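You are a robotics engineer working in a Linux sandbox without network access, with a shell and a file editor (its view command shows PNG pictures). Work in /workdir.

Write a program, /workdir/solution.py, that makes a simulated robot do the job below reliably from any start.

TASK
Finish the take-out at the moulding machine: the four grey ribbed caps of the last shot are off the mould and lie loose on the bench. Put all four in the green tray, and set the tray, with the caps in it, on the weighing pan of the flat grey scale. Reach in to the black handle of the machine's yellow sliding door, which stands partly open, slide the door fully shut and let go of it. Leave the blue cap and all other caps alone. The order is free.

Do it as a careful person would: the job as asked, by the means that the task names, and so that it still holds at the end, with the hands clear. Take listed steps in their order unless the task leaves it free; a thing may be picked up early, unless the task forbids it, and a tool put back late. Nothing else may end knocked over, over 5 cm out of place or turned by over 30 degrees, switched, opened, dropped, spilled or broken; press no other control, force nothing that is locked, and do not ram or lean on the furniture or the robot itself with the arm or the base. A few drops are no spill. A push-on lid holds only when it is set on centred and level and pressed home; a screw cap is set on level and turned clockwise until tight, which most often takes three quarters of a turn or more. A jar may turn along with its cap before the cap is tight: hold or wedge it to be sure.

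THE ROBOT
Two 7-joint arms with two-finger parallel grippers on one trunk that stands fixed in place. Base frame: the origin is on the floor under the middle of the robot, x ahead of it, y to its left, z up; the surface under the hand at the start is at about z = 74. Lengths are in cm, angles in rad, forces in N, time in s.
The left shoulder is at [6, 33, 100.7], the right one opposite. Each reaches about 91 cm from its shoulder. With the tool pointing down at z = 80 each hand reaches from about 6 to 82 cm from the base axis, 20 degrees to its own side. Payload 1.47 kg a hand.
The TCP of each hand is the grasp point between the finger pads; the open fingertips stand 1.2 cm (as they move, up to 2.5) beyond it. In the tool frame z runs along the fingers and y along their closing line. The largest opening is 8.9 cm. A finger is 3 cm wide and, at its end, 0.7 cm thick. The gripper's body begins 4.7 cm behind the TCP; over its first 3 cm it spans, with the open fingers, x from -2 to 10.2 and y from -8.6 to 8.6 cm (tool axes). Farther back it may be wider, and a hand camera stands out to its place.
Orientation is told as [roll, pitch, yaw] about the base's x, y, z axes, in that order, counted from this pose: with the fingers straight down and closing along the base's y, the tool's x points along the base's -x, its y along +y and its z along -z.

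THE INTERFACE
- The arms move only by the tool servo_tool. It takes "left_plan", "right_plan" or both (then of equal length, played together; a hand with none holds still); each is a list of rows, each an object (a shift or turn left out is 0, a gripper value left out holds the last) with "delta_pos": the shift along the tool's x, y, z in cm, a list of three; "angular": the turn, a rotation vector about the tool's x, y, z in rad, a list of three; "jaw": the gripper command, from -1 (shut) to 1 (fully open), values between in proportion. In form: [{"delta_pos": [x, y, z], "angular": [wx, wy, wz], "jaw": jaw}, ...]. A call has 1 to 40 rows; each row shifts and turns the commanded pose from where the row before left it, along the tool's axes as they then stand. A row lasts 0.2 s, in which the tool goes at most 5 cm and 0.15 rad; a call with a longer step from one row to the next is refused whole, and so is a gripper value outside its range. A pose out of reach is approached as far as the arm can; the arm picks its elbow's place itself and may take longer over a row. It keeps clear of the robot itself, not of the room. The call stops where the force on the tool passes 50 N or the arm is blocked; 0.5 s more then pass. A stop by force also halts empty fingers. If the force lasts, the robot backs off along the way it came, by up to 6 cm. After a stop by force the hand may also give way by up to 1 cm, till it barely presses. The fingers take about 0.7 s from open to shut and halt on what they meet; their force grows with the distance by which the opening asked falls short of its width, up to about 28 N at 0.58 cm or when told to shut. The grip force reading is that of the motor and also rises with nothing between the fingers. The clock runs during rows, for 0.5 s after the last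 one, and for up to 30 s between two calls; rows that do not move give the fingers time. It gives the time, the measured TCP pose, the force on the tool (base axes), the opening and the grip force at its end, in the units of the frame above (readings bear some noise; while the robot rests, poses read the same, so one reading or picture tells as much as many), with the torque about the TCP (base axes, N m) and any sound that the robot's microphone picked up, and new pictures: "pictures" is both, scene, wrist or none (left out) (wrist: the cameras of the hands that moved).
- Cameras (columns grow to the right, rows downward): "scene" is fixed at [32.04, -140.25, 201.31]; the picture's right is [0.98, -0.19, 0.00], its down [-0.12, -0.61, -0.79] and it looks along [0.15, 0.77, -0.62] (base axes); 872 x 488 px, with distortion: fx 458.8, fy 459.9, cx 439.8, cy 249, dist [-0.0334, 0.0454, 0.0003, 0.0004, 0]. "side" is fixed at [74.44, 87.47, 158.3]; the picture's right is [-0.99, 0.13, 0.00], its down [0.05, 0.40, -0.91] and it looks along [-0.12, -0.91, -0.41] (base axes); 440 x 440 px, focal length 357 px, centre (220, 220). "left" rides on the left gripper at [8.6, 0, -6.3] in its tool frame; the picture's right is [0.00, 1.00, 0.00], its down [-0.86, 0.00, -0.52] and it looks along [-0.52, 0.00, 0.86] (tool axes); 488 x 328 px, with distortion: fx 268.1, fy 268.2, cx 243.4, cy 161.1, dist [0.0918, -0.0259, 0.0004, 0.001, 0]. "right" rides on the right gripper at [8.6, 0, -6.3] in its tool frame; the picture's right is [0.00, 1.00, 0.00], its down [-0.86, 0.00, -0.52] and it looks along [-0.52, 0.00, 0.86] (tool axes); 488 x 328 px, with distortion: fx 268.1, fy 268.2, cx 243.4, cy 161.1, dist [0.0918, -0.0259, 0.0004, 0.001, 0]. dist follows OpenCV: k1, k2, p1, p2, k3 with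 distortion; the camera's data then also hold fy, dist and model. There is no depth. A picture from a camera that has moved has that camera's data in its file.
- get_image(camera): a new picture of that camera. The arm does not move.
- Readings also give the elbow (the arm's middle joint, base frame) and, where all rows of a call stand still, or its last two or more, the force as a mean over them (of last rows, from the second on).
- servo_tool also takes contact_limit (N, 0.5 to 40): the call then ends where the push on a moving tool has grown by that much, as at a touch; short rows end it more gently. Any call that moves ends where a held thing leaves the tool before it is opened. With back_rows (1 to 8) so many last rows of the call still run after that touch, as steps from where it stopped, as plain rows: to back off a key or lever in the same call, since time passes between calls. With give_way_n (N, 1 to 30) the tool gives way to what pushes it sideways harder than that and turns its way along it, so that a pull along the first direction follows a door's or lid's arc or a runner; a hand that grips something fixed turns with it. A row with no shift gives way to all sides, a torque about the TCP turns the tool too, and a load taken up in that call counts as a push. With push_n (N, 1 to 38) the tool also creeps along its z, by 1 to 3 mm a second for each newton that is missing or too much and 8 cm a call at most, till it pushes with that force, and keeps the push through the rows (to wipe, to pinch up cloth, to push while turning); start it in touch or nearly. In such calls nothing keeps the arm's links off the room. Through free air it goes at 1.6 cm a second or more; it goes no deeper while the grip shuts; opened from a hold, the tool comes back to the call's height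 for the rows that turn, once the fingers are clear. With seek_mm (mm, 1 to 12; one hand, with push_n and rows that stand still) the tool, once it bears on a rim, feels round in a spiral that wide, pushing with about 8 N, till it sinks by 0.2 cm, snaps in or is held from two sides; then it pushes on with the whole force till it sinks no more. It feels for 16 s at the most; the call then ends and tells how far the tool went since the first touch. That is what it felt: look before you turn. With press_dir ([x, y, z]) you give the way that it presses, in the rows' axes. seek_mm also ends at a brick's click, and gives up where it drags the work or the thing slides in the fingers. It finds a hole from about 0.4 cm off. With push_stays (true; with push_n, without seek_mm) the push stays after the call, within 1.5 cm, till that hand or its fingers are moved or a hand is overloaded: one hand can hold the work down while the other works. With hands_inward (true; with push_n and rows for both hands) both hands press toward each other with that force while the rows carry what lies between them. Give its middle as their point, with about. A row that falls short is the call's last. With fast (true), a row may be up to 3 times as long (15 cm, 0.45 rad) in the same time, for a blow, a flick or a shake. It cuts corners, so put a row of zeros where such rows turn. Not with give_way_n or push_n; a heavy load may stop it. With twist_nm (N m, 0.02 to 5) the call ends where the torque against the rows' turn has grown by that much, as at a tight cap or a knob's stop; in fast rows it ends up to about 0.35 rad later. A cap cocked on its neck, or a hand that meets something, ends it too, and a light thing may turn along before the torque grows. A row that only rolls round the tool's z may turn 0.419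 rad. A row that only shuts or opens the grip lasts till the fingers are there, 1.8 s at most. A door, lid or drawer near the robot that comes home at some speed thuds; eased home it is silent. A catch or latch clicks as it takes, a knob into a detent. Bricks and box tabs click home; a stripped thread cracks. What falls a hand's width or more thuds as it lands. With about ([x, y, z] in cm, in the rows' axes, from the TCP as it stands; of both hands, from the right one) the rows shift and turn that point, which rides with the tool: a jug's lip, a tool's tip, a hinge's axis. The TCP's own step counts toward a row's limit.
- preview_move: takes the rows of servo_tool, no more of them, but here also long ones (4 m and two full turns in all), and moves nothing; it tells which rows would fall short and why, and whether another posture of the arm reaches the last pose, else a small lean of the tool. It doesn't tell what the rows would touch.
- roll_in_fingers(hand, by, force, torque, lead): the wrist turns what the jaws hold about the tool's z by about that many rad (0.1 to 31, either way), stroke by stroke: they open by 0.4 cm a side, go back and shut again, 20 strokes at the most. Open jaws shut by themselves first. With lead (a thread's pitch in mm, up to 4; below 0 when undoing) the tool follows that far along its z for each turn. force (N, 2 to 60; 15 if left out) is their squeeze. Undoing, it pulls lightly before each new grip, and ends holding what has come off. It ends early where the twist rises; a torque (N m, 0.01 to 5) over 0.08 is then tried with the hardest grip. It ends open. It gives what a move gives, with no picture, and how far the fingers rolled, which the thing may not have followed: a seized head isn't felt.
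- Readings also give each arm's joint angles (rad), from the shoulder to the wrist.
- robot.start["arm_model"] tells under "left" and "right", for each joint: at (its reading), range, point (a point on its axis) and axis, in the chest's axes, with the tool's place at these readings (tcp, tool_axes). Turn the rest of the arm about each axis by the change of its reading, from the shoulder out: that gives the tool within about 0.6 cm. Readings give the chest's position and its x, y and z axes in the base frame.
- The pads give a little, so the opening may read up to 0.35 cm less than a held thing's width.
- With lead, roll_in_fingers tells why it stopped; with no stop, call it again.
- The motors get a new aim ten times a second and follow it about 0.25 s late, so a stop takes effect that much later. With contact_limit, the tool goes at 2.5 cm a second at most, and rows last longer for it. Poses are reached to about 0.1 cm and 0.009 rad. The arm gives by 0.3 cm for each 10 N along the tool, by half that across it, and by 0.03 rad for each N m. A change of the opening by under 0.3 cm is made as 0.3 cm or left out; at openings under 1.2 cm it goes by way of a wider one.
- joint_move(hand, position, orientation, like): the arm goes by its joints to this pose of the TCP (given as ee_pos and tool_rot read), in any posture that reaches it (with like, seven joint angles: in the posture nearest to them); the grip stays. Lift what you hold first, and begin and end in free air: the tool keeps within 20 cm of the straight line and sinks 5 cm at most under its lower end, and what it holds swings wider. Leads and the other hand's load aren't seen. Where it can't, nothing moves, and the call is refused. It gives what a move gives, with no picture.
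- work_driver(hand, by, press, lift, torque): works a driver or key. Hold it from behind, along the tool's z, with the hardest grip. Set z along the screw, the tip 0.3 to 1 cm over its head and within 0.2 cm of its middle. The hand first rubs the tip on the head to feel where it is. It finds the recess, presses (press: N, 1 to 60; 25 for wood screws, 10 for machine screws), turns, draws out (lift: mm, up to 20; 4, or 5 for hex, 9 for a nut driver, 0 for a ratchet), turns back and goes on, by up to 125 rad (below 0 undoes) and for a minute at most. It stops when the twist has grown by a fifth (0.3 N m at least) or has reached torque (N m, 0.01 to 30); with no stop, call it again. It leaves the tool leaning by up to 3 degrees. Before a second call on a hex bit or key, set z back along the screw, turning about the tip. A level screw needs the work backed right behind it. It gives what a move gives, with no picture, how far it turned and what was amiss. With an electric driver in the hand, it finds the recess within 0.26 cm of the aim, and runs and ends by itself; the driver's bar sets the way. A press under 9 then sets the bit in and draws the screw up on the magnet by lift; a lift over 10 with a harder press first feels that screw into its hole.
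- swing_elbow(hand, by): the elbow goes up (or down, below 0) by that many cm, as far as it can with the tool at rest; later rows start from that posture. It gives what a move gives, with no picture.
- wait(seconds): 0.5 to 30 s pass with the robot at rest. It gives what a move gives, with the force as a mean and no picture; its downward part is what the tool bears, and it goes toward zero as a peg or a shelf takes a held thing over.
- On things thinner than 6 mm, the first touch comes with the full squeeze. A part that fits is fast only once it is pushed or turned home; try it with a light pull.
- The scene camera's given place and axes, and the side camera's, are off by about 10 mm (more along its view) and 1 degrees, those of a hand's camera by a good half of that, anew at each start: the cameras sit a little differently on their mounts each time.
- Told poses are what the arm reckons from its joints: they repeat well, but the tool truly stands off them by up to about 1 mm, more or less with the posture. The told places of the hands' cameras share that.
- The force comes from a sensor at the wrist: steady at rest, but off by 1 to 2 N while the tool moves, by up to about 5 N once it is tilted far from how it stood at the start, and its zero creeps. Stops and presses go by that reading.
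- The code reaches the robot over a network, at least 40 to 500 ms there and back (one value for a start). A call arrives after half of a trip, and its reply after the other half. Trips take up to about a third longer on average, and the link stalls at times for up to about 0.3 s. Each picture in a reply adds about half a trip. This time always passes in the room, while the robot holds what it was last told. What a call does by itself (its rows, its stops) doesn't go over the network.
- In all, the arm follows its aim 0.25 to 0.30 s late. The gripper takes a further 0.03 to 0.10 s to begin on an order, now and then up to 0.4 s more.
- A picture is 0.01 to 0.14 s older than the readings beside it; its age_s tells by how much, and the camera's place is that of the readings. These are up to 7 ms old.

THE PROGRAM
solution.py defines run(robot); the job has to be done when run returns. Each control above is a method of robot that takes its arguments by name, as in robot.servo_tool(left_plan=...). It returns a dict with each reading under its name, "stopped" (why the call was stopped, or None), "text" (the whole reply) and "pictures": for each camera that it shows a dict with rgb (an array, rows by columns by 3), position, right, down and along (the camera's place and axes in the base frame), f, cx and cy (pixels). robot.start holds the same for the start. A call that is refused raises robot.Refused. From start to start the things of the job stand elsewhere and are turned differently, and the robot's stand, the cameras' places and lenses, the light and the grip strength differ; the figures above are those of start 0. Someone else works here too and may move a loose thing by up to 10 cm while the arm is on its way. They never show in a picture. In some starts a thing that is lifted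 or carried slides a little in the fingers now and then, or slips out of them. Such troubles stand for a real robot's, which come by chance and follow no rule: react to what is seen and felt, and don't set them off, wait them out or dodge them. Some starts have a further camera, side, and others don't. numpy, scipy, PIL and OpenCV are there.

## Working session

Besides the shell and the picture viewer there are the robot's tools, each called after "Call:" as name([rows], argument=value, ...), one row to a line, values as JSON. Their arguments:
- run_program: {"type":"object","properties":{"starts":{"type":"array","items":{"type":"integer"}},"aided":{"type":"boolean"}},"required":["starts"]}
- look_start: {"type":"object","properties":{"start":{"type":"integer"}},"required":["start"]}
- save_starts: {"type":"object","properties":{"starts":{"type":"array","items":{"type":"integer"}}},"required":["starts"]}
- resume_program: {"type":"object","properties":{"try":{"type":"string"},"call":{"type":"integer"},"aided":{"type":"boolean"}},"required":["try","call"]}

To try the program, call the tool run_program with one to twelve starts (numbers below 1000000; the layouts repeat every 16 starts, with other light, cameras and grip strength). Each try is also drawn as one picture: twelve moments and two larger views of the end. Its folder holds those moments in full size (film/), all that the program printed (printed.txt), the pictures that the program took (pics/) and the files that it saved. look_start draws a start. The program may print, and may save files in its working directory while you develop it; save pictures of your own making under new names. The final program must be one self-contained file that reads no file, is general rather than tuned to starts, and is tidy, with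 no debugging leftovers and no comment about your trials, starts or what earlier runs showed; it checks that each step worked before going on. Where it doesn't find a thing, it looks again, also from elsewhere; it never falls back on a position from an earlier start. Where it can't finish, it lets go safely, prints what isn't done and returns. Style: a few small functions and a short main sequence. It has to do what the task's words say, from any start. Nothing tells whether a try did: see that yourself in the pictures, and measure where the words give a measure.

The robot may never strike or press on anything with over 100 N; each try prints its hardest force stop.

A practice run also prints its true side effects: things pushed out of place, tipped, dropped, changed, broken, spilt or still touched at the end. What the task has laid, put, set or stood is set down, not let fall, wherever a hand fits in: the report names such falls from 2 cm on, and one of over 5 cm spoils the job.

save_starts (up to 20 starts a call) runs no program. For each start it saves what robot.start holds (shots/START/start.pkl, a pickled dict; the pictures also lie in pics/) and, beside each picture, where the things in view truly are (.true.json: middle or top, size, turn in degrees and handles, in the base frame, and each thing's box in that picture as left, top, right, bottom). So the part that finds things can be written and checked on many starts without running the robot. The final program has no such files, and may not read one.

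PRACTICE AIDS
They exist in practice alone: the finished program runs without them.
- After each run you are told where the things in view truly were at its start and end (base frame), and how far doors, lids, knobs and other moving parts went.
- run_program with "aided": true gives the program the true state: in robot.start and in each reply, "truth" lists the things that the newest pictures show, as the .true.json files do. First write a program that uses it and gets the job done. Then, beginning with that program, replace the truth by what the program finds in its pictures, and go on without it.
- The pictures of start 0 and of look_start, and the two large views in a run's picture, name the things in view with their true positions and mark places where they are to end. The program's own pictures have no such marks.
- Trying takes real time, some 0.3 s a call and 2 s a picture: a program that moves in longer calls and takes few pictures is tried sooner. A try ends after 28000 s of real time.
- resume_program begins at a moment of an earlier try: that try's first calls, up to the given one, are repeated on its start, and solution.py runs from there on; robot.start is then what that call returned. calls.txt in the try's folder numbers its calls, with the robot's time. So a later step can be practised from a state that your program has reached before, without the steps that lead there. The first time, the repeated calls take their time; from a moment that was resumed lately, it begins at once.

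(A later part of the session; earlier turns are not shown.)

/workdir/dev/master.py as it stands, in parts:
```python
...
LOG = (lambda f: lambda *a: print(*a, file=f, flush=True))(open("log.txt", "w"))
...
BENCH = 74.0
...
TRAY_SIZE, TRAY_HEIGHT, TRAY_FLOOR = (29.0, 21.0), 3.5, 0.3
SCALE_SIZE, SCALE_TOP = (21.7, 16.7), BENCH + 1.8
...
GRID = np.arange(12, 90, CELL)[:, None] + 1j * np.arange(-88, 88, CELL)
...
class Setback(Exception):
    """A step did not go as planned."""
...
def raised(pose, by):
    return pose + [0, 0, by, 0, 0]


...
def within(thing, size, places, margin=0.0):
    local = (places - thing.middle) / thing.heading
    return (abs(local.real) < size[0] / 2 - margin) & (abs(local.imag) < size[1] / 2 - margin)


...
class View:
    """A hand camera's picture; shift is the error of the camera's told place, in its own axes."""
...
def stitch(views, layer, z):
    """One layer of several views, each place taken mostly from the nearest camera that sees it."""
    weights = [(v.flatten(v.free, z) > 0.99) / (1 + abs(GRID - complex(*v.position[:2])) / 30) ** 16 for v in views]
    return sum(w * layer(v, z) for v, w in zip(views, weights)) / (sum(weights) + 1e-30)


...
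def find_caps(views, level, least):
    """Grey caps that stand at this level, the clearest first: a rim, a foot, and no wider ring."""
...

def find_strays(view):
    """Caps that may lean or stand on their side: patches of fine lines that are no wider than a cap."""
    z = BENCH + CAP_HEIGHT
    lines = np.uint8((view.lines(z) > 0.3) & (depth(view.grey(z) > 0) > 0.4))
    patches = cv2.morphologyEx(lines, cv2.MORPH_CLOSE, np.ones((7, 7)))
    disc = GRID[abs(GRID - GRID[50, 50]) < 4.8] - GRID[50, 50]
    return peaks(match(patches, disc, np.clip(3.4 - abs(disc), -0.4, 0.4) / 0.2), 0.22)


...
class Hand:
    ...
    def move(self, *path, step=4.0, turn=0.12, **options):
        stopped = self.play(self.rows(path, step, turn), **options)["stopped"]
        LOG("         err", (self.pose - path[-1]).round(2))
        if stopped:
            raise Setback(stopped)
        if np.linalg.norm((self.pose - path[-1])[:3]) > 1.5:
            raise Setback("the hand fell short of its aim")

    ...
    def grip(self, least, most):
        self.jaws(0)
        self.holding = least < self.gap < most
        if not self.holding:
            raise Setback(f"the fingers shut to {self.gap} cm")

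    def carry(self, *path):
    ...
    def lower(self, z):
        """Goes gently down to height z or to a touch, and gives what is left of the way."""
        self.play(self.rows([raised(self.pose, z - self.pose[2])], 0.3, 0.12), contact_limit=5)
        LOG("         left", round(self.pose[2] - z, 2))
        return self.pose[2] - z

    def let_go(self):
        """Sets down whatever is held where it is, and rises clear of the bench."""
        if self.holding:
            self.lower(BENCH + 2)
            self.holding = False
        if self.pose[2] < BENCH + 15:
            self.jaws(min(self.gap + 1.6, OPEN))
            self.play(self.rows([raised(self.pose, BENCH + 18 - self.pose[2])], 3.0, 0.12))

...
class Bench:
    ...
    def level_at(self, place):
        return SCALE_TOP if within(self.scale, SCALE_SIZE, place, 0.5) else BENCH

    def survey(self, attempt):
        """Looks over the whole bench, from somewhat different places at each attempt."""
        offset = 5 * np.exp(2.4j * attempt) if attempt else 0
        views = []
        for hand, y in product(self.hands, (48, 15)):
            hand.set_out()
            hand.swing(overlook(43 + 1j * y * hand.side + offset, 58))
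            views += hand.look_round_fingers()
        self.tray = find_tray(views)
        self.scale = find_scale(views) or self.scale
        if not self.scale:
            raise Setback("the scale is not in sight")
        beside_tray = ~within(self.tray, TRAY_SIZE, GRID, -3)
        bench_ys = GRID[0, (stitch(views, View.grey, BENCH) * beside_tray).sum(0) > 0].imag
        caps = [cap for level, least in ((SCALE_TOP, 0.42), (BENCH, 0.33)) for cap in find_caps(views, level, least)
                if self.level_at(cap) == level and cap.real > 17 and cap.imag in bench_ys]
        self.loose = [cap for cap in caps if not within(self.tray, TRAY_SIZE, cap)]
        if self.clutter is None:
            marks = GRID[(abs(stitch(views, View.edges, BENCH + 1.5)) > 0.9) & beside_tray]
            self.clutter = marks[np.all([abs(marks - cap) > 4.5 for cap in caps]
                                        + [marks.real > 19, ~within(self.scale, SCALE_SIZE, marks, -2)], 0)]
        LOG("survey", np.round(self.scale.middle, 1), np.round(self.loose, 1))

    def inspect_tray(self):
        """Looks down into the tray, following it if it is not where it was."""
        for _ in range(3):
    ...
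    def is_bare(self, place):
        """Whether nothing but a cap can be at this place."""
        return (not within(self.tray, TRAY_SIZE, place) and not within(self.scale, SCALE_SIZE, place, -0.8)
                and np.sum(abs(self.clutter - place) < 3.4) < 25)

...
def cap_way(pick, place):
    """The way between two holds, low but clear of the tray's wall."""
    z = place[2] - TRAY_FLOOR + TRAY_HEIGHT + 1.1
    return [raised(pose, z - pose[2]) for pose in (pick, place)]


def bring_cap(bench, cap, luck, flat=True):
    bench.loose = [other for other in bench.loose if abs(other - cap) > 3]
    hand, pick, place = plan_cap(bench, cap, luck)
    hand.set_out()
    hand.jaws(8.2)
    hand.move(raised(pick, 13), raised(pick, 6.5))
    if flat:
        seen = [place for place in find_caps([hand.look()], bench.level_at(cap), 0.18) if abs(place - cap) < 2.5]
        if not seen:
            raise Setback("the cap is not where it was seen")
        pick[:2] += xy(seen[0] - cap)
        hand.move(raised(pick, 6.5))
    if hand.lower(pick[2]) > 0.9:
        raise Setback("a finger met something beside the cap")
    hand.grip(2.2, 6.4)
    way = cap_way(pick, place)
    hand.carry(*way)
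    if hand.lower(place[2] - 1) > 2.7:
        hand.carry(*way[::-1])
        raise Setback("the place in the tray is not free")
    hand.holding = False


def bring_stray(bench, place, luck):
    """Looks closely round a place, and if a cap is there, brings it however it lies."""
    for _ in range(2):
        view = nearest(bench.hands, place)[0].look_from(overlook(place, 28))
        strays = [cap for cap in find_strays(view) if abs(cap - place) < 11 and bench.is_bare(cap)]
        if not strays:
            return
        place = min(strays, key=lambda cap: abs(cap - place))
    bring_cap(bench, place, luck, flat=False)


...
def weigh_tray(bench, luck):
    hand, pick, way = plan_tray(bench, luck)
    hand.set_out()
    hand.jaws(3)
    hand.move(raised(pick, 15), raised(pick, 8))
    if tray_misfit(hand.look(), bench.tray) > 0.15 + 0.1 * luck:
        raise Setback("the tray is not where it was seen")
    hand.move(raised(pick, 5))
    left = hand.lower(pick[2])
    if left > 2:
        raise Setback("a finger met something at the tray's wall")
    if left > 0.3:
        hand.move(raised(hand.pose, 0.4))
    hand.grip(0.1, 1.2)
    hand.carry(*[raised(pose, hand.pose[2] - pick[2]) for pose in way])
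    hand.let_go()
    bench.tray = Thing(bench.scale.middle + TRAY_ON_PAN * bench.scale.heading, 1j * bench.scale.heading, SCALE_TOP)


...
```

View /workdir/dev/z1.png

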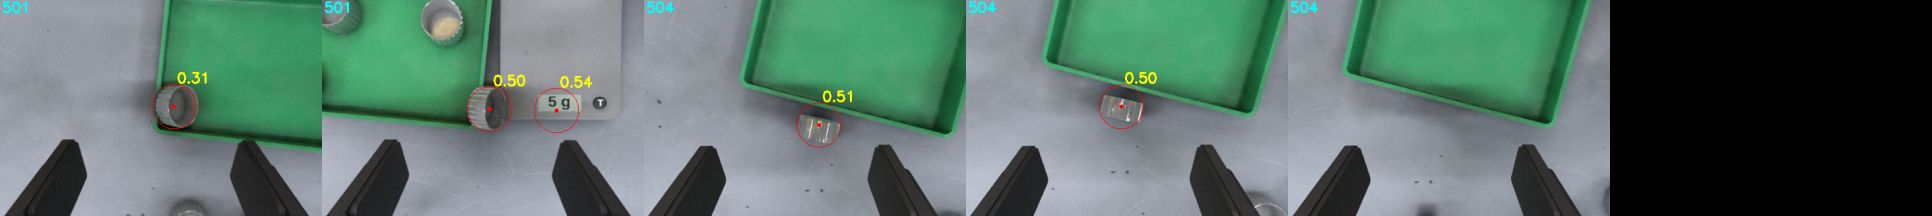

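```bash
cd /workdir/dev && python3 - <<'E'
s=open('master.py').read()
def rep(a,b,n=1):
    global s
    assert s.count(a)==n,(a,s.count(a))
    s=s.replace(a,b)
rep("def find_strays(view):","def find_strays(view, least):")
rep("/ 0.2), 0.22)","/ 0.2), least)")
rep("find_strays(view) if","find_strays(view, 0.22) if")
i=s.index("        caps = [cap for level, least in"); j=s.index('        LOG("survey"')
s=s[:i]+'''        caps = [cap for level, least in ((SCALE_TOP, 0.42), (BENCH, 0.33)) for cap in find_caps(views, level, least)
                if self.level_at(cap) == level and not within(self.tray, TRAY_SIZE, cap)]
        if self.clutter is None:
            marks = GRID[(abs(stitch(views, View.edges, BENCH + 1.5)) > 0.9) & beside_tray]
            self.clutter = marks[np.all([abs(marks - cap) > 4.5 for cap in caps]
                                        + [marks.real > 19, ~within(self.scale, SCALE_SIZE, marks, -2)], 0)]
        for view in views if self.mishaps else ():
            caps += [cap for cap in find_strays(view, 0.45)
                     if self.is_bare(cap) and all(abs(cap - other) > 4.6 for other in caps)]
        self.loose = [cap for cap in caps if cap.real > 17 and cap.imag in bench_ys]
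'''+s[j:]
rep('''    def let_go(self):
''','''    def straddle(self, pose, allowance):
        """Lowers the open fingers to the pose, and gives how far above it they have had to stay."""
        left = self.lower(pose[2])
        if left > allowance:
            raise Setback("a finger met something on its way down")
        if left > 0.4:
            self.move(raised(self.pose, 0.4))
        return self.pose[2] - pose[2]

    def let_go(self):
''')
rep('''    if hand.lower(pick[2]) > 0.9:
        raise Setback("a finger met something beside the cap")
    hand.grip(2.2, 6.4)
    way = cap_way(pick, place)
''','''    place = raised(place, hand.straddle(pick, 0.9 if flat else 2.4))
    hand.grip(2.2, 6.4)
    way = cap_way(pick, place)
''')
rep('''    left = hand.lower(pick[2])
    if left > 2:
        raise Setback("a finger met something at the tray's wall")
    if left > 0.3:
        hand.move(raised(hand.pose, 0.4))
    hand.grip(0.1, 1.2)
    hand.carry(*[raised(pose, hand.pose[2] - pick[2]) for pose in way])
''','''    above = hand.straddle(pick, 2)
    hand.grip(0.1, 1.2)
    hand.carry(*[raised(pose, above) for pose in way])
''')
open('master.py','w').write(s)
E
grep -h "  left [0-9-]" ../runs/016_*/log.txt | awk '{printf "%s ", $2} NR%10==0{print ""}'; cd /workdir; cp dev/master.py solution.py
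```

```text
-0.1 0.97 0.04 1.2 -0.1 1.01 0.08 1.19 -0.05 3.07 
0.06 1.23 -0.13 1.01 -0.06 1.01 0.09 1.25 -0.07 3.08 
-0.07 1.03 -0.05 1.01 -0.08 1.04 0.1 1.2 0.02 3.12 
-0.03 1.09 0.11 1.22 0.08 1.22 -0.1 0.96 0.03 3.17 
-0.09 0.99 -0.11 0.94 -0.03 1.07 0.1 1.21 0.05 3.21 
0.06 1.15 0.07 1.19 -0.03 0.56 -0.04 1.08 0.11 3.22 
-0.09 1.07 -0.15 0.97 -0.12 1.02 0.15 1.26 -0.05 3.08 
-0.04 1.05 -0.09 1.02 -0.05 1.02 0.14 1.23 -0.15 2.99 
0.09 1.2 0.11 1.21 -0.05 1.09 0.01 0.78 0.03 3.95 
0.01 1.0 0.11 1.13 0.11 1.11 -0.08 1.07 -0.01 3.13 
0.11 1.23 -0.11 1.0 -0.06 1.05 0.13 1.22 0.17 3.3 
0.02 1.14 0.16 1.28 0.16 1.29 0.11 1.22 0.03 3.2 
```

Call:
run_program(starts=[0,2,601,602,603,604,605,606,607,608,609,610])

```text
start 0: the program ran to its end; ended at 325 s after 161 calls; force stops 0; side effects: none; picture: runs/021_start0/film.png
truly, at the start (base frame, cm): moulded cap from the upper near mould core middle [21.4, -24.4, 75.3], turned -103.0 degrees; green cap tray middle [65.3, -9.1, 75.7], turned 171.0 degrees; moulded cap from the upper far mould core middle [33.0, -46.6, 75.3], turned -151.0 degrees; moulded cap from the lower near mould core middle [39.1, -23.7, 75.3], turned 122.0 degrees; moulded cap from the lower far mould core middle [26.8, -63.6, 75.3], turned -29.0 degrees; bench scale pan top [52.8, -57.0, 75.8], turned -90.0 degrees; yellow safety door middle [95.6, 23.6, 151.0], slid to 20.0 (shut 0.0, open 82.0)
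truly, at the end (base frame, cm): moulded cap from the upper near mould core middle [50.3, -49.5, 77.5], turned 142.0 degrees; green cap tray middle [55.1, -56.5, 77.5], turned 90.0 degrees; moulded cap from the upper far mould core middle [59.6, -49.3, 77.5], turned -152.0 degrees; moulded cap from the lower near mould core middle [50.4, -64.4, 77.5], turned 62.0 degrees; moulded cap from the lower far mould core middle [59.5, -64.4, 77.5], turned -7.0 degrees; bench scale pan top [52.8, -57.0, 75.8], turned -90.0 degrees; yellow safety door middle [95.6, 3.6, 151.0], slid to 0.0 (shut 0.0, open 82.0)
truly, parts that move: yellow safety door slides from 0 (shut) to 820 (open) mm: 200 at the start, -0 to 200 on the way, 0 at the end; mould open key slides from 0 (shut) to 2 (open) mm: -0 at the start, -0 to -0 on the way, -0 at the end; nozzle in key slides from 0 (shut) to 2 (open) mm: -0 at the start, -0 to -0 on the way, -0 at the end; semi-auto key slides from 0 (shut) to 2 (open) mm: -0 at the start, -0 to -0 on the way, -0 at the end; lube key slides from 0 (shut) to 2 (open) mm: -0 at the start, -0 to -0 on the way, -0 at the end; cycle start key slides from 0 (shut) to 2 (open) mm: -0 at the start, -0 to -0 on the way, -0 at the end; temperature minus key slides from 0 (shut) to 2 (open) mm: -0 at the start, -0 to -0 on the way, -0 at the end; dose minus key slides from 0 (shut) to 2 (open) mm: -0 at the start, -0 to -0 on the way, -0 at the end

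start 2: the program ran to its end; ended at 319 s after 160 calls; force stops 0; side effects: none; picture: runs/021_start2/film.png
truly, at the start (base frame, cm): moulded cap from the upper near mould core middle [33.2, -16.1, 75.3], turned 78.0 degrees; green cap tray middle [49.0, -15.0, 75.7], turned -90.0 degrees; moulded cap from the upper far mould core middle [21.0, -21.1, 75.3], turned -145.0 degrees; moulded cap from the lower near mould core middle [33.9, -36.8, 75.3], turned -90.0 degrees; moulded cap from the lower far mould core middle [21.1, -43.9, 75.3], turned 121.0 degrees; bench scale pan top [52.8, -47.0, 75.8], turned -90.0 degrees; yellow safety door middle [95.6, 33.6, 151.0], slid to 20.0 (shut 0.0, open 82.0)
truly, at the end (base frame, cm): moulded cap from the upper near mould core middle [58.9, -39.4, 77.5], turned 91.0 degrees; green cap tray middle [54.5, -47.0, 77.5], turned -89.0 degrees; moulded cap from the upper far mould core middle [49.7, -54.2, 77.5], turned -155.0 degrees; moulded cap from the lower near mould core middle [49.8, -39.6, 77.5], turned -54.0 degrees; moulded cap from the lower far mould core middle [58.8, -54.2, 77.5], turned -169.0 degrees; bench scale pan top [52.8, -47.0, 75.8], turned -90.0 degrees; yellow safety door middle [95.6, 13.6, 151.0], slid to -0.0 (shut 0.0, open 82.0)
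truly, parts that move: yellow safety door slides from 0 (shut) to 820 (open) mm: 200 at the start, 0 to 200 on the way, -0 at the end; mould open key slides from 0 (shut) to 2 (open) mm: -0 at the start, -0 to -0 on the way, -0 at the end; nozzle in key slides from 0 (shut) to 2 (open) mm: -0 at the start, -0 to -0 on the way, -0 at the end; semi-auto key slides from 0 (shut) to 2 (open) mm: -0 at the start, -0 to -0 on the way, -0 at the end; lube key slides from 0 (shut) to 2 (open) mm: -0 at the start, -0 to -0 on the way, -0 at the end; cycle start key slides from 0 (shut) to 2 (open) mm: -0 at the start, -0 to -0 on the way, -0 at the end; temperature minus key slides from 0 (shut) to 2 (open) mm: -0 at the start, -0 to -0 on the way, -0 at the end; dose minus key slides from 0 (shut) to 2 (open) mm: -0 at the start, -0 to -0 on the way, -0 at the end

start 601: the program ran to its end; ended at 335 s after 152 calls; force stops 0; side effects: none; picture: runs/021_start601/film.png
truly, at the start (base frame, cm): moulded cap from the upper near mould core middle [36.4, 58.4, 75.3], turned -147.0 degrees; green cap tray middle [51.2, 32.8, 75.7], turned -97.0 degrees; moulded cap from the upper far mould core middle [23.5, 47.1, 75.3], turned -12.0 degrees; moulded cap from the lower near mould core middle [22.2, 0.1, 75.3], turned -111.0 degrees; moulded cap from the lower far mould core middle [29.3, 19.2, 75.3], turned -14.0 degrees; bench scale pan top [52.8, 3.0, 75.8], turned -90.0 degrees; yellow safety door middle [95.6, 83.6, 151.0], slid to 20.0 (shut 0.0, open 82.0)
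truly, at the end (base frame, cm): moulded cap from the upper near mould core middle [49.7, 10.8, 77.5], turned 174.0 degrees; green cap tray middle [54.5, 3.1, 77.5], turned -89.0 degrees; moulded cap from the upper far mould core middle [50.0, -4.2, 77.5], turned -51.0 degrees; moulded cap from the lower near mould core middle [58.7, -3.9, 77.5], turned -103.0 degrees; moulded cap from the lower far mould core middle [58.5, 11.0, 77.5], turned 27.0 degrees; bench scale pan top [52.8, 3.0, 75.8], turned -90.0 degrees; yellow safety door middle [95.6, 63.6, 151.0], slid to -0.0 (shut 0.0, open 82.0)
truly, parts that move: yellow safety door slides from 0 (shut) to 820 (open) mm: 200 at the start, -0 to 200 on the way, -0 at the end; mould open key slides from 0 (shut) to 2 (open) mm: -0 at the start, -0 to -0 on the way, -0 at the end; nozzle in key slides from 0 (shut) to 2 (open) mm: -0 at the start, -0 to -0 on the way, -0 at the end; semi-auto key slides from 0 (shut) to 2 (open) mm: -0 at the start, -0 to -0 on the way, -0 at the end; lube key slides from 0 (shut) to 2 (open) mm: -0 at the start, -0 to -0 on the way, -0 at the end; temperature minus key slides from 0 (shut) to 2 (open) mm: -0 at the start, -0 to -0 on the way, -0 at the end; dose minus key slides from 0 (shut) to 2 (open) mm: -0 at the start, -0 to -0 on the way, -0 at the end; speed page key slides from 0 (shut) to 2 (open) mm: -0 at the start, -0 to -0 on the way, -0 at the end

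start 602: the program ran to its end; ended at 340 s after 160 calls; force stops 0; side effects: none; picture: runs/021_start602/film.png
truly, at the start (base frame, cm): moulded cap from the upper near mould core middle [22.3, -6.5, 75.3], turned -33.0 degrees; green cap tray middle [47.9, -5.6, 75.7], turned 93.0 degrees; moulded cap from the upper far mould core middle [26.2, -18.9, 75.3], turned 0.0 degrees; moulded cap from the lower near mould core middle [47.1, -33.1, 75.3], turned 168.0 degrees; moulded cap from the lower far mould core middle [25.7, -48.6, 75.3], turned -146.0 degrees; bench scale pan top [52.8, -47.0, 75.8], turned -90.0 degrees; yellow safety door middle [95.6, 33.6, 151.0], slid to 20.0 (shut 0.0, open 82.0)
truly, at the end (base frame, cm): moulded cap from the upper near mould core middle [59.1, -54.8, 77.5], turned -105.0 degrees; green cap tray middle [54.6, -47.2, 77.5], turned 90.0 degrees; moulded cap from the upper far mould core middle [50.0, -54.8, 77.5], turned -3.0 degrees; moulded cap from the lower near mould core middle [50.2, -39.7, 77.5], turned 142.0 degrees; moulded cap from the lower far mould core middle [59.0, -39.7, 77.5], turned -81.0 degrees; bench scale pan top [52.8, -47.0, 75.8], turned -90.0 degrees; yellow safety door middle [95.6, 13.6, 151.0], slid to -0.0 (shut 0.0, open 82.0)
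truly, parts that move: yellow safety door slides from 0 (shut) to 820 (open) mm: 200 at the start, -0 to 200 on the way, -0 at the end; mould open key slides from 0 (shut) to 2 (open) mm: -0 at the start, -0 to -0 on the way, -0 at the end; nozzle in key slides from 0 (shut) to 2 (open) mm: -0 at the start, -0 to -0 on the way, -0 at the end; semi-auto key slides from 0 (shut) to 2 (open) mm: -0 at the start, -0 to -0 on the way, -0 at the end; lube key slides from 0 (shut) to 2 (open) mm: -0 at the start, -0 to -0 on the way, -0 at the end; cycle start key slides from 0 (shut) to 2 (open) mm: -0 at the start, -0 to -0 on the way, -0 at the end; temperature minus key slides from 0 (shut) to 2 (open) mm: -0 at the start, -0 to -0 on the way, -0 at the end; dose minus key slides from 0 (shut) to 2 (open) mm: -0 at the start, -0 to -0 on the way, -0 at the end

start 603: the program ran to its end; ended at 302 s after 152 calls; force stops 0; side effects: none; picture: runs/021_start603/film.png
truly, at the start (base frame, cm): moulded cap from the upper near mould core middle [31.1, 61.6, 75.3], turned 54.0 degrees; green cap tray middle [52.8, 45.1, 75.7], turned -88.0 degrees; moulded cap from the upper far mould core middle [26.9, 29.6, 75.3], turned -50.0 degrees; moulded cap from the lower near mould core middle [29.4, -6.3, 75.3], turned 85.0 degrees; moulded cap from the lower far mould core middle [47.6, -11.0, 75.3], turned 26.0 degrees; bench scale pan top [52.8, 3.0, 75.8], turned -90.0 degrees; yellow safety door middle [95.6, 83.6, 151.0], slid to 20.0 (shut 0.0, open 82.0)
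truly, at the end (base frame, cm): moulded cap from the upper near mould core middle [58.8, -4.3, 77.5], turned 5.0 degrees; green cap tray middle [54.5, 3.3, 77.5], turned -90.0 degrees; moulded cap from the upper far mould core middle [49.8, 10.8, 77.5], turned -7.0 degrees; moulded cap from the lower near mould core middle [58.6, 10.8, 77.5], turned 172.0 degrees; moulded cap from the lower far mould core middle [49.9, -4.0, 77.5], turned 70.0 degrees; bench scale pan top [52.8, 3.0, 75.8], turned -90.0 degrees; yellow safety door middle [95.6, 63.6, 151.0], slid to -0.0 (shut 0.0, open 82.0)
truly, parts that move: yellow safety door slides from 0 (shut) to 820 (open) mm: 200 at the start, -0 to 200 on the way, -0 at the end; mould open key slides from 0 (shut) to 2 (open) mm: -0 at the start, -0 to -0 on the way, -0 at the end; nozzle in key slides from 0 (shut) to 2 (open) mm: -0 at the start, -0 to -0 on the way, -0 at the end; semi-auto key slides from 0 (shut) to 2 (open) mm: -0 at the start, -0 to -0 on the way, -0 at the end; lube key slides from 0 (shut) to 2 (open) mm: -0 at the start, -0 to -0 on the way, -0 at the end; cycle start key slides from 0 (shut) to 2 (open) mm: -0 at the start, -0 to -0 on the way, -0 at the end; temperature minus key slides from 0 (shut) to 2 (open) mm: -0 at the start, -0 to -0 on the way, -0 at the end; dose minus key slides from 0 (shut) to 2 (open) mm: -0 at the start, -0 to -0 on the way, -0 at the end

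start 604: the program ran to its end; ended at 358 s after 161 calls; force stops 0; side effects: none; picture: runs/021_start604/film.png
truly, at the start (base frame, cm): moulded cap from the upper near mould core middle [27.8, -5.2, 75.3], turned -80.0 degrees; green cap tray middle [54.8, -2.2, 75.7], turned -52.0 degrees; moulded cap from the upper far mould core middle [43.5, -25.6, 75.3], turned -97.0 degrees; moulded cap from the lower near mould core middle [28.1, -41.6, 75.3], turned 98.0 degrees; moulded cap from the lower far mould core middle [39.5, -70.8, 75.3], turned -104.0 degrees; bench scale pan top [52.8, -57.0, 75.8], turned -90.0 degrees; yellow safety door middle [95.6, 23.6, 151.0], slid to 20.0 (shut 0.0, open 82.0)
truly, at the end (base frame, cm): moulded cap from the upper near mould core middle [50.1, -64.3, 77.5], turned -164.0 degrees; green cap tray middle [54.5, -57.0, 77.5], turned -89.0 degrees; moulded cap from the upper far mould core middle [59.0, -64.1, 77.5], turned -134.0 degrees; moulded cap from the lower near mould core middle [49.9, -49.4, 77.5], turned 128.0 degrees; moulded cap from the lower far mould core middle [59.2, -49.1, 77.5], turned -27.0 degrees; bench scale pan top [52.8, -57.0, 75.8], turned -90.0 degrees; yellow safety door middle [95.6, 3.6, 151.0], slid to 0.0 (shut 0.0, open 82.0)
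truly, parts that move: yellow safety door slides from 0 (shut) to 820 (open) mm: 200 at the start, -0 to 200 on the way, 0 at the end; mould open key slides from 0 (shut) to 2 (open) mm: -0 at the start, -0 to -0 on the way, -0 at the end; nozzle in key slides from 0 (shut) to 2 (open) mm: -0 at the start, -0 to -0 on the way, -0 at the end; semi-auto key slides from 0 (shut) to 2 (open) mm: -0 at the start, -0 to -0 on the way, -0 at the end; lube key slides from 0 (shut) to 2 (open) mm: -0 at the start, -0 to -0 on the way, -0 at the end; cycle start key slides from 0 (shut) to 2 (open) mm: -0 at the start, -0 to -0 on the way, -0 at the end; temperature minus key slides from 0 (shut) to 2 (open) mm: -0 at the start, -0 to -0 on the way, -0 at the end; dose minus key slides from 0 (shut) to 2 (open) mm: -0 at the start, -0 to -0 on the way, -0 at the end

start 605: the program ran to its end; ended at 319 s after 160 calls; force stops 0; side effects: none; picture: runs/021_start605/film.png
truly, at the start (base frame, cm): moulded cap from the upper near mould core middle [37.6, 13.2, 75.3], turned 35.0 degrees; green cap tray middle [49.0, -15.0, 75.7], turned -90.0 degrees; moulded cap from the upper far mould core middle [29.3, -15.7, 75.3], turned 29.0 degrees; moulded cap from the lower near mould core middle [21.6, -28.2, 75.3], turned -87.0 degrees; moulded cap from the lower far mould core middle [29.5, -53.9, 75.3], turned 172.0 degrees; bench scale pan top [52.8, -47.0, 75.8], turned -90.0 degrees; yellow safety door middle [95.6, 33.6, 151.0], slid to 20.0 (shut 0.0, open 82.0)
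truly, at the end (base frame, cm): moulded cap from the upper near mould core middle [59.0, -54.3, 77.5], turned 13.0 degrees; green cap tray middle [54.4, -47.0, 77.5], turned -90.0 degrees; moulded cap from the upper far mould core middle [58.6, -39.2, 77.5], turned 29.0 degrees; moulded cap from the lower near mould core middle [50.0, -54.3, 77.5], turned -76.0 degrees; moulded cap from the lower far mould core middle [49.5, -39.6, 77.5], turned -119.0 degrees; bench scale pan top [52.8, -47.0, 75.8], turned -90.0 degrees; yellow safety door middle [95.6, 13.6, 151.0], slid to -0.0 (shut 0.0, open 82.0)
truly, parts that move: yellow safety door slides from 0 (shut) to 820 (open) mm: 200 at the start, -0 to 200 on the way, -0 at the end; cycle start key slides from 0 (shut) to 2 (open) mm: -0 at the start, -0 to -0 on the way, -0 at the end; temp page key slides from 0 (shut) to 2 (open) mm: -0 at the start, -0 to -0 on the way, -0 at the end; emergency stop button slides from 0 (shut) to 6 (open) mm: 0 at the start, 0 to 0 on the way, 0 at the end; power off button slides from 0 (shut) to 3 (open) mm: -0 at the start, -0 to -0 on the way, -0 at the end; mould open key slides from 0 (shut) to 2 (open) mm: -0 at the start, -0 to -0 on the way, -0 at the end; nozzle in key slides from 0 (shut) to 2 (open) mm: -0 at the start, -0 to -0 on the way, -0 at the end; semi-auto key slides from 0 (shut) to 2 (open) mm: -0 at the start, -0 to -0 on the way, -0 at the end

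start 606: the program ran to its end; ended at 292 s after 160 calls; force stops 0; side effects: none; picture: runs/021_start606/film.png
truly, at the start (base frame, cm): moulded cap from the upper near mould core middle [29.7, 5.6, 75.3], turned -138.0 degrees; green cap tray middle [49.4, -15.3, 75.7], turned 75.0 degrees; moulded cap from the upper far mould core middle [25.0, -5.6, 75.3], turned -83.0 degrees; moulded cap from the lower near mould core middle [41.7, -38.4, 75.3], turned 102.0 degrees; moulded cap from the lower far mould core middle [25.1, -51.9, 75.3], turned -71.0 degrees; bench scale pan top [52.8, -52.0, 75.8], turned -90.0 degrees; yellow safety door middle [95.6, 28.6, 151.0], slid to 20.0 (shut 0.0, open 82.0)
truly, at the end (base frame, cm): moulded cap from the upper near mould core middle [58.9, -44.9, 77.5], turned -157.0 degrees; green cap tray middle [54.5, -52.2, 77.5], turned 90.0 degrees; moulded cap from the upper far mould core middle [50.1, -59.8, 77.5], turned -67.0 degrees; moulded cap from the lower near mould core middle [50.1, -44.6, 77.5], turned -164.0 degrees; moulded cap from the lower far mould core middle [59.1, -60.1, 77.5], turned 12.0 degrees; bench scale pan top [52.8, -52.0, 75.8], turned -90.0 degrees; yellow safety door middle [95.6, 8.6, 151.0], slid to 0.0 (shut 0.0, open 82.0)
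truly, parts that move: yellow safety door slides from 0 (shut) to 820 (open) mm: 200 at the start, -0 to 200 on the way, 0 at the end; mould open key slides from 0 (shut) to 2 (open) mm: -0 at the start, -0 to -0 on the way, -0 at the end; nozzle in key slides from 0 (shut) to 2 (open) mm: -0 at the start, -0 to -0 on the way, -0 at the end; semi-auto key slides from 0 (shut) to 2 (open) mm: -0 at the start, -0 to -0 on the way, -0 at the end; lube key slides from 0 (shut) to 2 (open) mm: -0 at the start, -0 to -0 on the way, -0 at the end; cycle start key slides from 0 (shut) to 2 (open) mm: -0 at the start, -0 to -0 on the way, -0 at the end; temperature minus key slides from 0 (shut) to 2 (open) mm: -0 at the start, -0 to -0 on the way, -0 at the end; dose minus key slides from 0 (shut) to 2 (open) mm: -0 at the start, -0 to -0 on the way, -0 at the end

start 607: the program ran to its end; ended at 309 s after 152 calls; force stops 0; side effects: none; picture: runs/021_start607/film.png
truly, at the start (base frame, cm): moulded cap from the upper near mould core middle [22.5, 43.5, 75.3], turned -6.0 degrees; green cap tray middle [44.2, 34.5, 75.7], turned -75.0 degrees; moulded cap from the upper far mould core middle [24.5, 29.8, 75.3], turned 120.0 degrees; moulded cap from the lower near mould core middle [20.6, 16.5, 75.3], turned -81.0 degrees; moulded cap from the lower far mould core middle [25.1, -12.6, 75.3], turned 103.0 degrees; bench scale pan top [52.8, 3.0, 75.8], turned -90.0 degrees; yellow safety door middle [95.6, 83.6, 151.0], slid to 20.0 (shut 0.0, open 82.0)
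truly, at the end (base frame, cm): moulded cap from the upper near mould core middle [50.1, 10.6, 77.5], turned -33.0 degrees; green cap tray middle [54.6, 3.1, 77.5], turned -90.0 degrees; moulded cap from the upper far mould core middle [50.0, -4.4, 77.5], turned 104.0 degrees; moulded cap from the lower near mould core middle [58.7, 10.6, 77.5], turned -28.0 degrees; moulded cap from the lower far mould core middle [58.9, -4.4, 77.5], turned 99.0 degrees; bench scale pan top [52.8, 3.0, 75.8], turned -90.0 degrees; yellow safety door middle [95.6, 63.6, 151.0], slid to -0.0 (shut 0.0, open 82.0)
truly, parts that move: yellow safety door slides from 0 (shut) to 820 (open) mm: 200 at the start, 0 to 200 on the way, -0 at the end; emergency stop button slides from 0 (shut) to 6 (open) mm: 0 at the start, 0 to 0 on the way, 0 at the end; power off button slides from 0 (shut) to 3 (open) mm: -0 at the start, -0 to -0 on the way, -0 at the end; dose page key slides from 0 (shut) to 2 (open) mm: -0 at the start, -0 to -0 on the way, -0 at the end; power on button slides from 0 (shut) to 3 (open) mm: -0 at the start, -0 to -0 on the way, -0 at the end; mould open key slides from 0 (shut) to 2 (open) mm: -0 at the start, -0 to -0 on the way, -0 at the end; nozzle in key slides from 0 (shut) to 2 (open) mm: -0 at the start, -0 to -0 on the way, -0 at the end; semi-auto key slides from 0 (shut) to 2 (open) mm: -0 at the start, -0 to -0 on the way, -0 at the end

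start 608: the program ran to its end; ended at 333 s after 160 calls; force stops 0; side effects: none; picture: runs/021_start608/film.png
truly, at the start (base frame, cm): moulded cap from the upper near mould core middle [21.4, -24.4, 75.3], turned -103.0 degrees; green cap tray middle [65.3, -9.1, 75.7], turned 171.0 degrees; moulded cap from the upper far mould core middle [33.0, -46.6, 75.3], turned -151.0 degrees; moulded cap from the lower near mould core middle [39.1, -23.7, 75.3], turned 121.0 degrees; moulded cap from the lower far mould core middle [26.8, -63.6, 75.3], turned -29.0 degrees; bench scale pan top [52.8, -57.0, 75.8], turned -90.0 degrees; yellow safety door middle [95.6, 23.6, 151.0], slid to 20.0 (shut 0.0, open 82.0)
truly, at the end (base frame, cm): moulded cap from the upper near mould core middle [49.5, -64.5, 77.5], turned 74.0 degrees; green cap tray middle [54.2, -57.4, 77.5], turned 90.0 degrees; moulded cap from the upper far mould core middle [58.3, -49.3, 77.5], turned -164.0 degrees; moulded cap from the lower near mould core middle [49.3, -49.7, 77.5], turned 63.0 degrees; moulded cap from the lower far mould core middle [58.3, -64.7, 77.5], turned -7.0 degrees; bench scale pan top [52.8, -57.0, 75.8], turned -90.0 degrees; yellow safety door middle [95.6, 3.6, 151.0], slid to -0.0 (shut 0.0, open 82.0)
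truly, parts that move: yellow safety door slides from 0 (shut) to 820 (open) mm: 200 at the start, -0 to 200 on the way, -0 at the end; mould open key slides from 0 (shut) to 2 (open) mm: -0 at the start, -0 to -0 on the way, -0 at the end; nozzle in key slides from 0 (shut) to 2 (open) mm: -0 at the start, -0 to -0 on the way, -0 at the end; semi-auto key slides from 0 (shut) to 2 (open) mm: -0 at the start, -0 to -0 on the way, -0 at the end; lube key slides from 0 (shut) to 2 (open) mm: -0 at the start, -0 to -0 on the way, -0 at the end; cycle start key slides from 0 (shut) to 2 (open) mm: -0 at the start, -0 to -0 on the way, -0 at the end; temperature minus key slides from 0 (shut) to 2 (open) mm: -0 at the start, -0 to -0 on the way, -0 at the end; dose minus key slides from 0 (shut) to 2 (open) mm: -0 at the start, -0 to -0 on the way, -0 at the end

start 609: the program ran to its end; ended at 289 s after 152 calls; force stops 0; side effects: none; picture: runs/021_start609/film.png
truly, at the start (base frame, cm): moulded cap from the upper near mould core middle [22.5, 50.4, 75.3], turned 144.0 degrees; green cap tray middle [50.7, 42.2, 75.7], turned 71.0 degrees; moulded cap from the upper far mould core middle [22.4, 29.4, 75.3], turned -68.0 degrees; moulded cap from the lower near mould core middle [51.0, 18.9, 75.3], turned -7.0 degrees; moulded cap from the lower far mould core middle [39.4, -18.4, 75.3], turned -142.0 degrees; bench scale pan top [52.8, 3.0, 75.8], turned -90.0 degrees; yellow safety door middle [95.6, 83.6, 151.0], slid to 20.0 (shut 0.0, open 82.0)
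truly, at the end (base frame, cm): moulded cap from the upper near mould core middle [59.0, 10.4, 77.5], turned 127.0 degrees; green cap tray middle [54.4, 3.2, 77.5], turned 90.0 degrees; moulded cap from the upper far mould core middle [49.8, -4.4, 77.5], turned -26.0 degrees; moulded cap from the lower near mould core middle [50.1, 10.6, 77.5], turned 34.0 degrees; moulded cap from the lower far mould core middle [59.1, -4.7, 77.5], turned -68.0 degrees; bench scale pan top [52.8, 3.0, 75.8], turned -90.0 degrees; yellow safety door middle [95.6, 63.6, 151.0], slid to -0.0 (shut 0.0, open 82.0)
truly, parts that move: yellow safety door slides from 0 (shut) to 820 (open) mm: 200 at the start, -0 to 200 on the way, -0 at the end; mould open key slides from 0 (shut) to 2 (open) mm: -0 at the start, -0 to -0 on the way, -0 at the end; nozzle in key slides from 0 (shut) to 2 (open) mm: -0 at the start, -0 to -0 on the way, -0 at the end; lube key slides from 0 (shut) to 2 (open) mm: -0 at the start, -0 to -0 on the way, -0 at the end; temperature minus key slides from 0 (shut) to 2 (open) mm: -0 at the start, -0 to -0 on the way, -0 at the end; dose minus key slides from 0 (shut) to 2 (open) mm: -0 at the start, -0 to -0 on the way, -0 at the end; speed page key slides from 0 (shut) to 2 (open) mm: -0 at the start, -0 to -0 on the way, -0 at the end; temp page key slides from 0 (shut) to 2 (open) mm: -0 at the start, -0 to -0 on the way, -0 at the end

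start 610: the program ran to its end; ended at 318 s after 160 calls; force stops 0; side effects: none; picture: runs/021_start610/film.png
truly, at the start (base frame, cm): moulded cap from the upper near mould core middle [33.2, -16.1, 75.3], turned 78.0 degrees; green cap tray middle [49.0, -15.0, 75.7], turned -90.0 degrees; moulded cap from the upper far mould core middle [21.0, -21.1, 75.3], turned -145.0 degrees; moulded cap from the lower near mould core middle [33.9, -36.8, 75.3], turned -90.0 degrees; moulded cap from the lower far mould core middle [21.1, -43.9, 75.3], turned 121.0 degrees; bench scale pan top [52.8, -47.0, 75.8], turned -90.0 degrees; yellow safety door middle [95.6, 33.6, 151.0], slid to 20.0 (shut 0.0, open 82.0)
truly, at the end (base frame, cm): moulded cap from the upper near mould core middle [50.4, -39.6, 77.5], turned 89.0 degrees; green cap tray middle [54.8, -46.8, 77.5], turned -90.0 degrees; moulded cap from the upper far mould core middle [50.3, -54.7, 77.5], turned 169.0 degrees; moulded cap from the lower near mould core middle [59.5, -39.5, 77.5], turned -44.0 degrees; moulded cap from the lower far mould core middle [59.6, -54.5, 77.5], turned -124.0 degrees; bench scale pan top [52.8, -47.0, 75.8], turned -90.0 degrees; yellow safety door middle [95.6, 13.6, 151.0], slid to -0.0 (shut 0.0, open 82.0)
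truly, parts that move: yellow safety door slides from 0 (shut) to 820 (open) mm: 200 at the start, -0 to 200 on the way, -0 at the end; mould open key slides from 0 (shut) to 2 (open) mm: -0 at the start, -0 to -0 on the way, -0 at the end; nozzle in key slides from 0 (shut) to 2 (open) mm: -0 at the start, -0 to -0 on the way, -0 at the end; semi-auto key slides from 0 (shut) to 2 (open) mm: -0 at the start, -0 to -0 on the way, -0 at the end; lube key slides from 0 (shut) to 2 (open) mm: -0 at the start, -0 to -0 on the way, -0 at the end; cycle start key slides from 0 (shut) to 2 (open) mm: -0 at the start, -0 to -0 on the way, -0 at the end; temperature minus key slides from 0 (shut) to 2 (open) mm: -0 at the start, -0 to -0 on the way, -0 at the end; dose minus key slides from 0 (shut) to 2 (open) mm: -0 at the start, -0 to -0 on the way, -0 at the end
```

```bash
cd /workdir && cat > dev/sum.py <<'E'
import glob,re,sys
for f in sorted(glob.glob(f'/workdir/runs/{sys.argv[1]}_*/log.txt')):
    L=open(f).read().split('\n')
    left=[l.split()[1] for l in L if l.startswith('         left ')]
    sc=[l.split()[1] for l in L if l.startswith('  scale')]
    i=next(k for k,l in enumerate(L) if l.startswith('survey'))
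    pk=[x.split(':')[1] for x in L[i-1].split()[1:]]
    S=[l for l in L if not l.startswith('      ')]
    hov=[S[k+1].split()[1].split(':')[1] if ':' in S[k+1] else '-' for k,l in enumerate(S) if l.startswith('cap (')]
    tr=[l.split()[1] for l in L if l.startswith('  tray')][:2]
    cost=[l.split()[3] for l in S if l.startswith('cap (')]+[l.split()[2] for l in S if l.startswith('tray ')]
    print(f.split('/')[-2][9:],'T',max(tr),'S',*sc,'|',*pk,'| h',*hov,'| c',*cost,'| L',*left[1::2],'|',sum('SETBACK' in l for l in L),sum('REFUSED' in l for l in L),sum('preview fails' in l for l in L))
E
python3 dev/sum.py 021; for s in 601 602 608; do awk '/^handle/{f=1} /^door/{c++} f&&c<3' runs/021_start$s/log.txt | grep -v " err " | head -8 | cut -c1-150; done
```

```text
0 T 0.56 S 0.73 0.82 0.47 | 0.71 0.58 0.56 0.47 | h 0.44 0.38 0.51 0.54 | c 0.1 1.8 1.6 2.6 1.7 | L 1.13 1.08 0.7 1.08 3.53 | 0 0 0
2 T 0.89 S 0.7 0.78 0.46 | 0.80 0.79 0.66 0.65 0.52 | h 0.45 0.43 0.50 0.43 | c 0.0 0.0 0.9 1.5 1.2 | L 1.08 1.05 1.16 1.18 3.04 | 0 0 0
601 T 0.88 S 0.59 0.83 0.49 | 0.70 0.68 0.65 0.55 | h 0.59 0.59 0.51 0.62 | c 0.4 0.1 0.1 0.1 1.1 | L 1.12 1.12 1.12 1.12 3.09 | 0 0 0
602 T 0.9 S 0.77 0.83 0.48 | 0.74 0.67 0.66 0.64 0.50 | h 0.51 0.46 0.47 0.47 | c 0.1 0.1 0.2 0.3 1.2 | L 1.15 1.21 1.19 1.17 3.78 | 0 0 0
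603 T 0.87 S 0.55 0.86 0.51 | 0.73 0.67 0.60 0.50 | h 0.60 0.55 0.61 0.59 | c 0.4 0.0 0.1 0.1 1.1 | L 0.65 0.73 1.12 1.06 3.22 | 0 0 0
604 T 0.88 S 0.75 0.79 0.44 | 0.74 0.67 0.51 0.37 | h 0.48 0.46 0.50 0.49 | c 0.1 0.1 0.1 0.1 1.4 | L 1.13 1.14 1.13 1.15 3.19 | 0 0 0
605 T 0.9 S 0.8 0.81 0.49 | 0.75 0.72 0.64 0.61 0.59 | h 0.54 0.60 0.56 0.59 | c 0.0 0.0 1.6 0.1 1.2 | L 1.07 1.11 1.1 1.12 3.22 | 0 0 0
606 T 0.86 S 0.71 0.76 0.45 | 0.76 0.71 0.67 0.43 | h 0.50 0.50 0.39 0.46 | c 0.1 0.0 0.0 0.2 1.4 | L 1.11 1.13 1.1 1.09 3.14 | 0 0 0
607 T 0.88 S 0.68 0.83 0.5 | 0.76 0.75 0.70 0.69 | h 0.48 0.52 0.50 0.51 | c 1.5 0.2 0.1 0.9 0.9 | L 1.08 1.08 1.15 1.11 3.83 | 0 0 0
608 T 0.62 S 0.75 0.81 0.43 | 0.78 0.65 0.65 0.49 | h 0.49 0.46 0.44 0.58 | c 0.1 0.1 2.9 2.3 1.7 | L 0.75 1.11 1.15 1.13 2.99 | 0 0 0
609 T 0.86 S 0.54 0.63 0.36 | 0.61 0.59 0.58 0.54 | h 0.34 0.36 0.29 0.27 | c 1.6 0.1 0.1 0.1 1.8 | L 1.13 1.08 1.1 1.1 3.08 | 0 0 0
610 T 0.84 S 0.72 0.81 0.46 | 0.79 0.72 0.61 0.56 0.39 | h 0.45 0.50 0.47 0.45 | c 0.0 0.0 1.1 1.7 1.2 | L 1.12 1.09 1.11 1.11 3.07 | 0 0 0
handle 90.3 36.9 [ 90.4  36.2 121.9   3.1   1.6]
       44.9 left [ 74.42  36.2  121.96   3.14   1.57] 8.88 [0.7, -0.2, 0.1] [ 0.9  0.9 -1.7  1.8 -0.6 -1.   1.5]  
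       46.2 left [ 74.44  36.19 121.97   3.14   1.57] 8.88 [0.7, -0.2, 0.3] [ 0.9  0.9 -1.7  1.8 -0.6 -1.   1.5]  
       47.5 left [ 81.41  36.11 121.88   3.14   1.57] 8.88 [0.4, -0.2, 0.3] [ 0.6  0.9 -1.5  1.5 -0.6 -0.8  1.6]  
       52.4 left [ 90.51  36.26 121.9    3.15   1.57] 8.88 [0.6, -0.1, 0.2] [-0.1  0.9 -0.3  0.7 -1.3 -0.3  1.6]  
       54.1 left [ 90.52  35.93 121.89   3.14   1.57] 3.63 [-6.8, -3.3, 0.2] [-0.1  0.9 -0.3  0.7 -1.3 -0.3  1.5]  
       63.1 left [ 90.63  25.32 121.88   3.16   1.57] 3.63 [-3.5, 10.1, 0.9] [ 0.2  0.9 -0.5  0.7 -1.4 -0.1  1.8]  
door 10.6 False False
handle 87.7 -13.7 [ 90.4 -13.8 122.1   3.1   1.6]
       52.0 right [ 74.38 -13.81 122.15   3.14   1.57] 8.88 [0.1, 0.2, 0.1] [ 0.3  0.2  0.   1.6 -2.3  0.4  2.3]  
       53.3 right [ 74.36 -13.76 122.1    3.14   1.57] 8.88 [0.0, 0.2, 0.0] [ 0.3  0.2  0.   1.6 -2.3  0.4  2.3]  
       54.6 right [ 81.34 -13.81 122.15   3.14   1.57] 8.88 [0.1, 0.7, 0.2] [ 0.2  0.4  0.   1.3 -2.2  0.3  2.2]  
       59.2 right [ 90.27 -13.83 122.22   3.15   1.57] 8.88 [-0.1, 0.2, 0.2] [ 0.1  0.9  0.1  0.6 -1.7  0.2  1.6]  
       61.6 right [ 90.27 -13.72 122.16   3.15   1.57] 3.65 [2.9, 1.9, 0.6] [ 0.1  0.9  0.1  0.6 -1.7  0.2  1.6]  
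       70.5 right [ 90.3  -24.75 122.13   3.16   1.57] 3.65 [2.4, 10.9, 0.6] [-0.   0.9  0.1  0.7 -1.8  0.   1.8]  
door 11.0 False False
handle 89.5 -23.9 [ 90.6 -24.4 121.6   3.1   1.6]
       50.9 right [ 74.62 -24.31 121.64   3.14   1.57] 8.88 [1.2, -0.3, -0.6] [-0.5  0.2  0.7  1.7 -2.6  0.3  2.5]  
       52.1 right [ 74.6  -24.28 121.63   3.14   1.57] 8.88 [1.0, -0.1, -0.3] [-0.5  0.2  0.7  1.7 -2.6  0.3  2.5]  
       54.0 right [ 81.56 -24.52 121.7    3.14   1.57] 8.88 [1.1, 0.0, -0.2] [-0.4  0.4  0.6  1.4 -2.5  0.3  2.3]  
       58.6 right [ 90.45 -24.26 121.69   3.14   1.57] 8.88 [1.2, -0.1, -0.1] [-0.2  0.9  0.5  0.8 -2.1  0.2  1.7]  
       60.1 right [ 90.44 -24.25 121.67   3.14   1.57] 3.63 [2.4, 2.1, 0.3] [-0.2  0.9  0.5  0.8 -2.1  0.2  1.7]  
       68.9 right [ 90.4  -35.26 121.67   3.16   1.57] 3.63 [1.4, 11.0, 1.0] [-0.4  0.9  0.5  0.7 -1.9 -0.   1.5]  
door 11.0 False False
```

```bash
cd /workdir && cat > dev/t29.py <<'E'
import glob,re,numpy as np,collections
D=collections.defaultdict(list)
for f in sorted(glob.glob('/workdir/runs/0[12]*/log.txt')):
    t=open(f).read()
    m=re.search(r'^survey \((.*?)\) \[(.*?)\]',t,re.M|re.S)
    if not m: continue
    caps=[complex(x) for x in re.findall(r'[\d.]+[+-][\d.]+j',re.sub(r'\s+([+-])',r'\1',m[2]))]
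    tr=re.search(r'^  tray \S+ \((.*?)\)',t,re.M)
    s=int(f.split('start')[1].split('/')[0])
    D[s%16].append((f.split('/')[-2],np.array(caps+[complex(m[1]),complex(tr[1])])))
for k,v in sorted(D.items()):
    ref=v[-1][1]
    print(k,' '.join(f'{n[9:]}:{abs(c[:,None]-ref).min(0).max():.1f}' for n,c in v))
E
python3 dev/t29.py; grep -h "^  scale" runs/021_*/log.txt | awk 'NR%3==0{printf "%s %s %s; ",$2,$3,$4}'
```

```text
0 0:1.2 208:0.9 304:0.8 0:1.2 608:0.0
1 209:0.6 305:0.6 609:0.0
2 2:1.2 114:0.8 210:1.1 402:1.0 2:1.2 610:0.0
3 3:0.8 115:0.8 211:1.0 307:0.0
4 20:0.9 500:2.1 500:0.0
5 5:1.2 309:0.9 501:0.4 501:0.0
6 102:1.0 502:0.2 502:0.0
7 7:1.7 119:1.3 311:0.9 503:0.3 503:0.0
8 104:1.6 200:1.6 408:1.7 504:0.2 504:0.0
9 105:1.0 201:1.3 505:1.3 505:1.2 601:0.0
10 106:1.0 202:1.2 314:0.6 602:0.0
11 11:1.3 123:0.8 203:0.7 603:0.0
12 12:2.0 124:1.2 204:0.6 604:0.0
13 109:1.2 205:1.2 605:0.0
14 110:1.2 206:1.1 606:0.0
15 111:1.0 207:0.4 607:0.0
0.47 (51.4-56.8j) 1.0; 0.46 (50.8-46.8j) 0.5; 0.49 (50.8+3.2j) 0.0; 0.48 (51-46.8j) 1.5; 0.51 (50.8+3.2j) 0.0; 0.44 (50.8-57j) -1.0; 0.49 (50.6-46.8j) 0.0; 0.45 (50.8-52j) 0.5; 0.5 (50.8+3.2j) 1.0; 0.43 (50.6-57.2j) 0.0; 0.36 (50.8+3j) 0.0; 0.46 (51-47.2j) 0.0; 
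```

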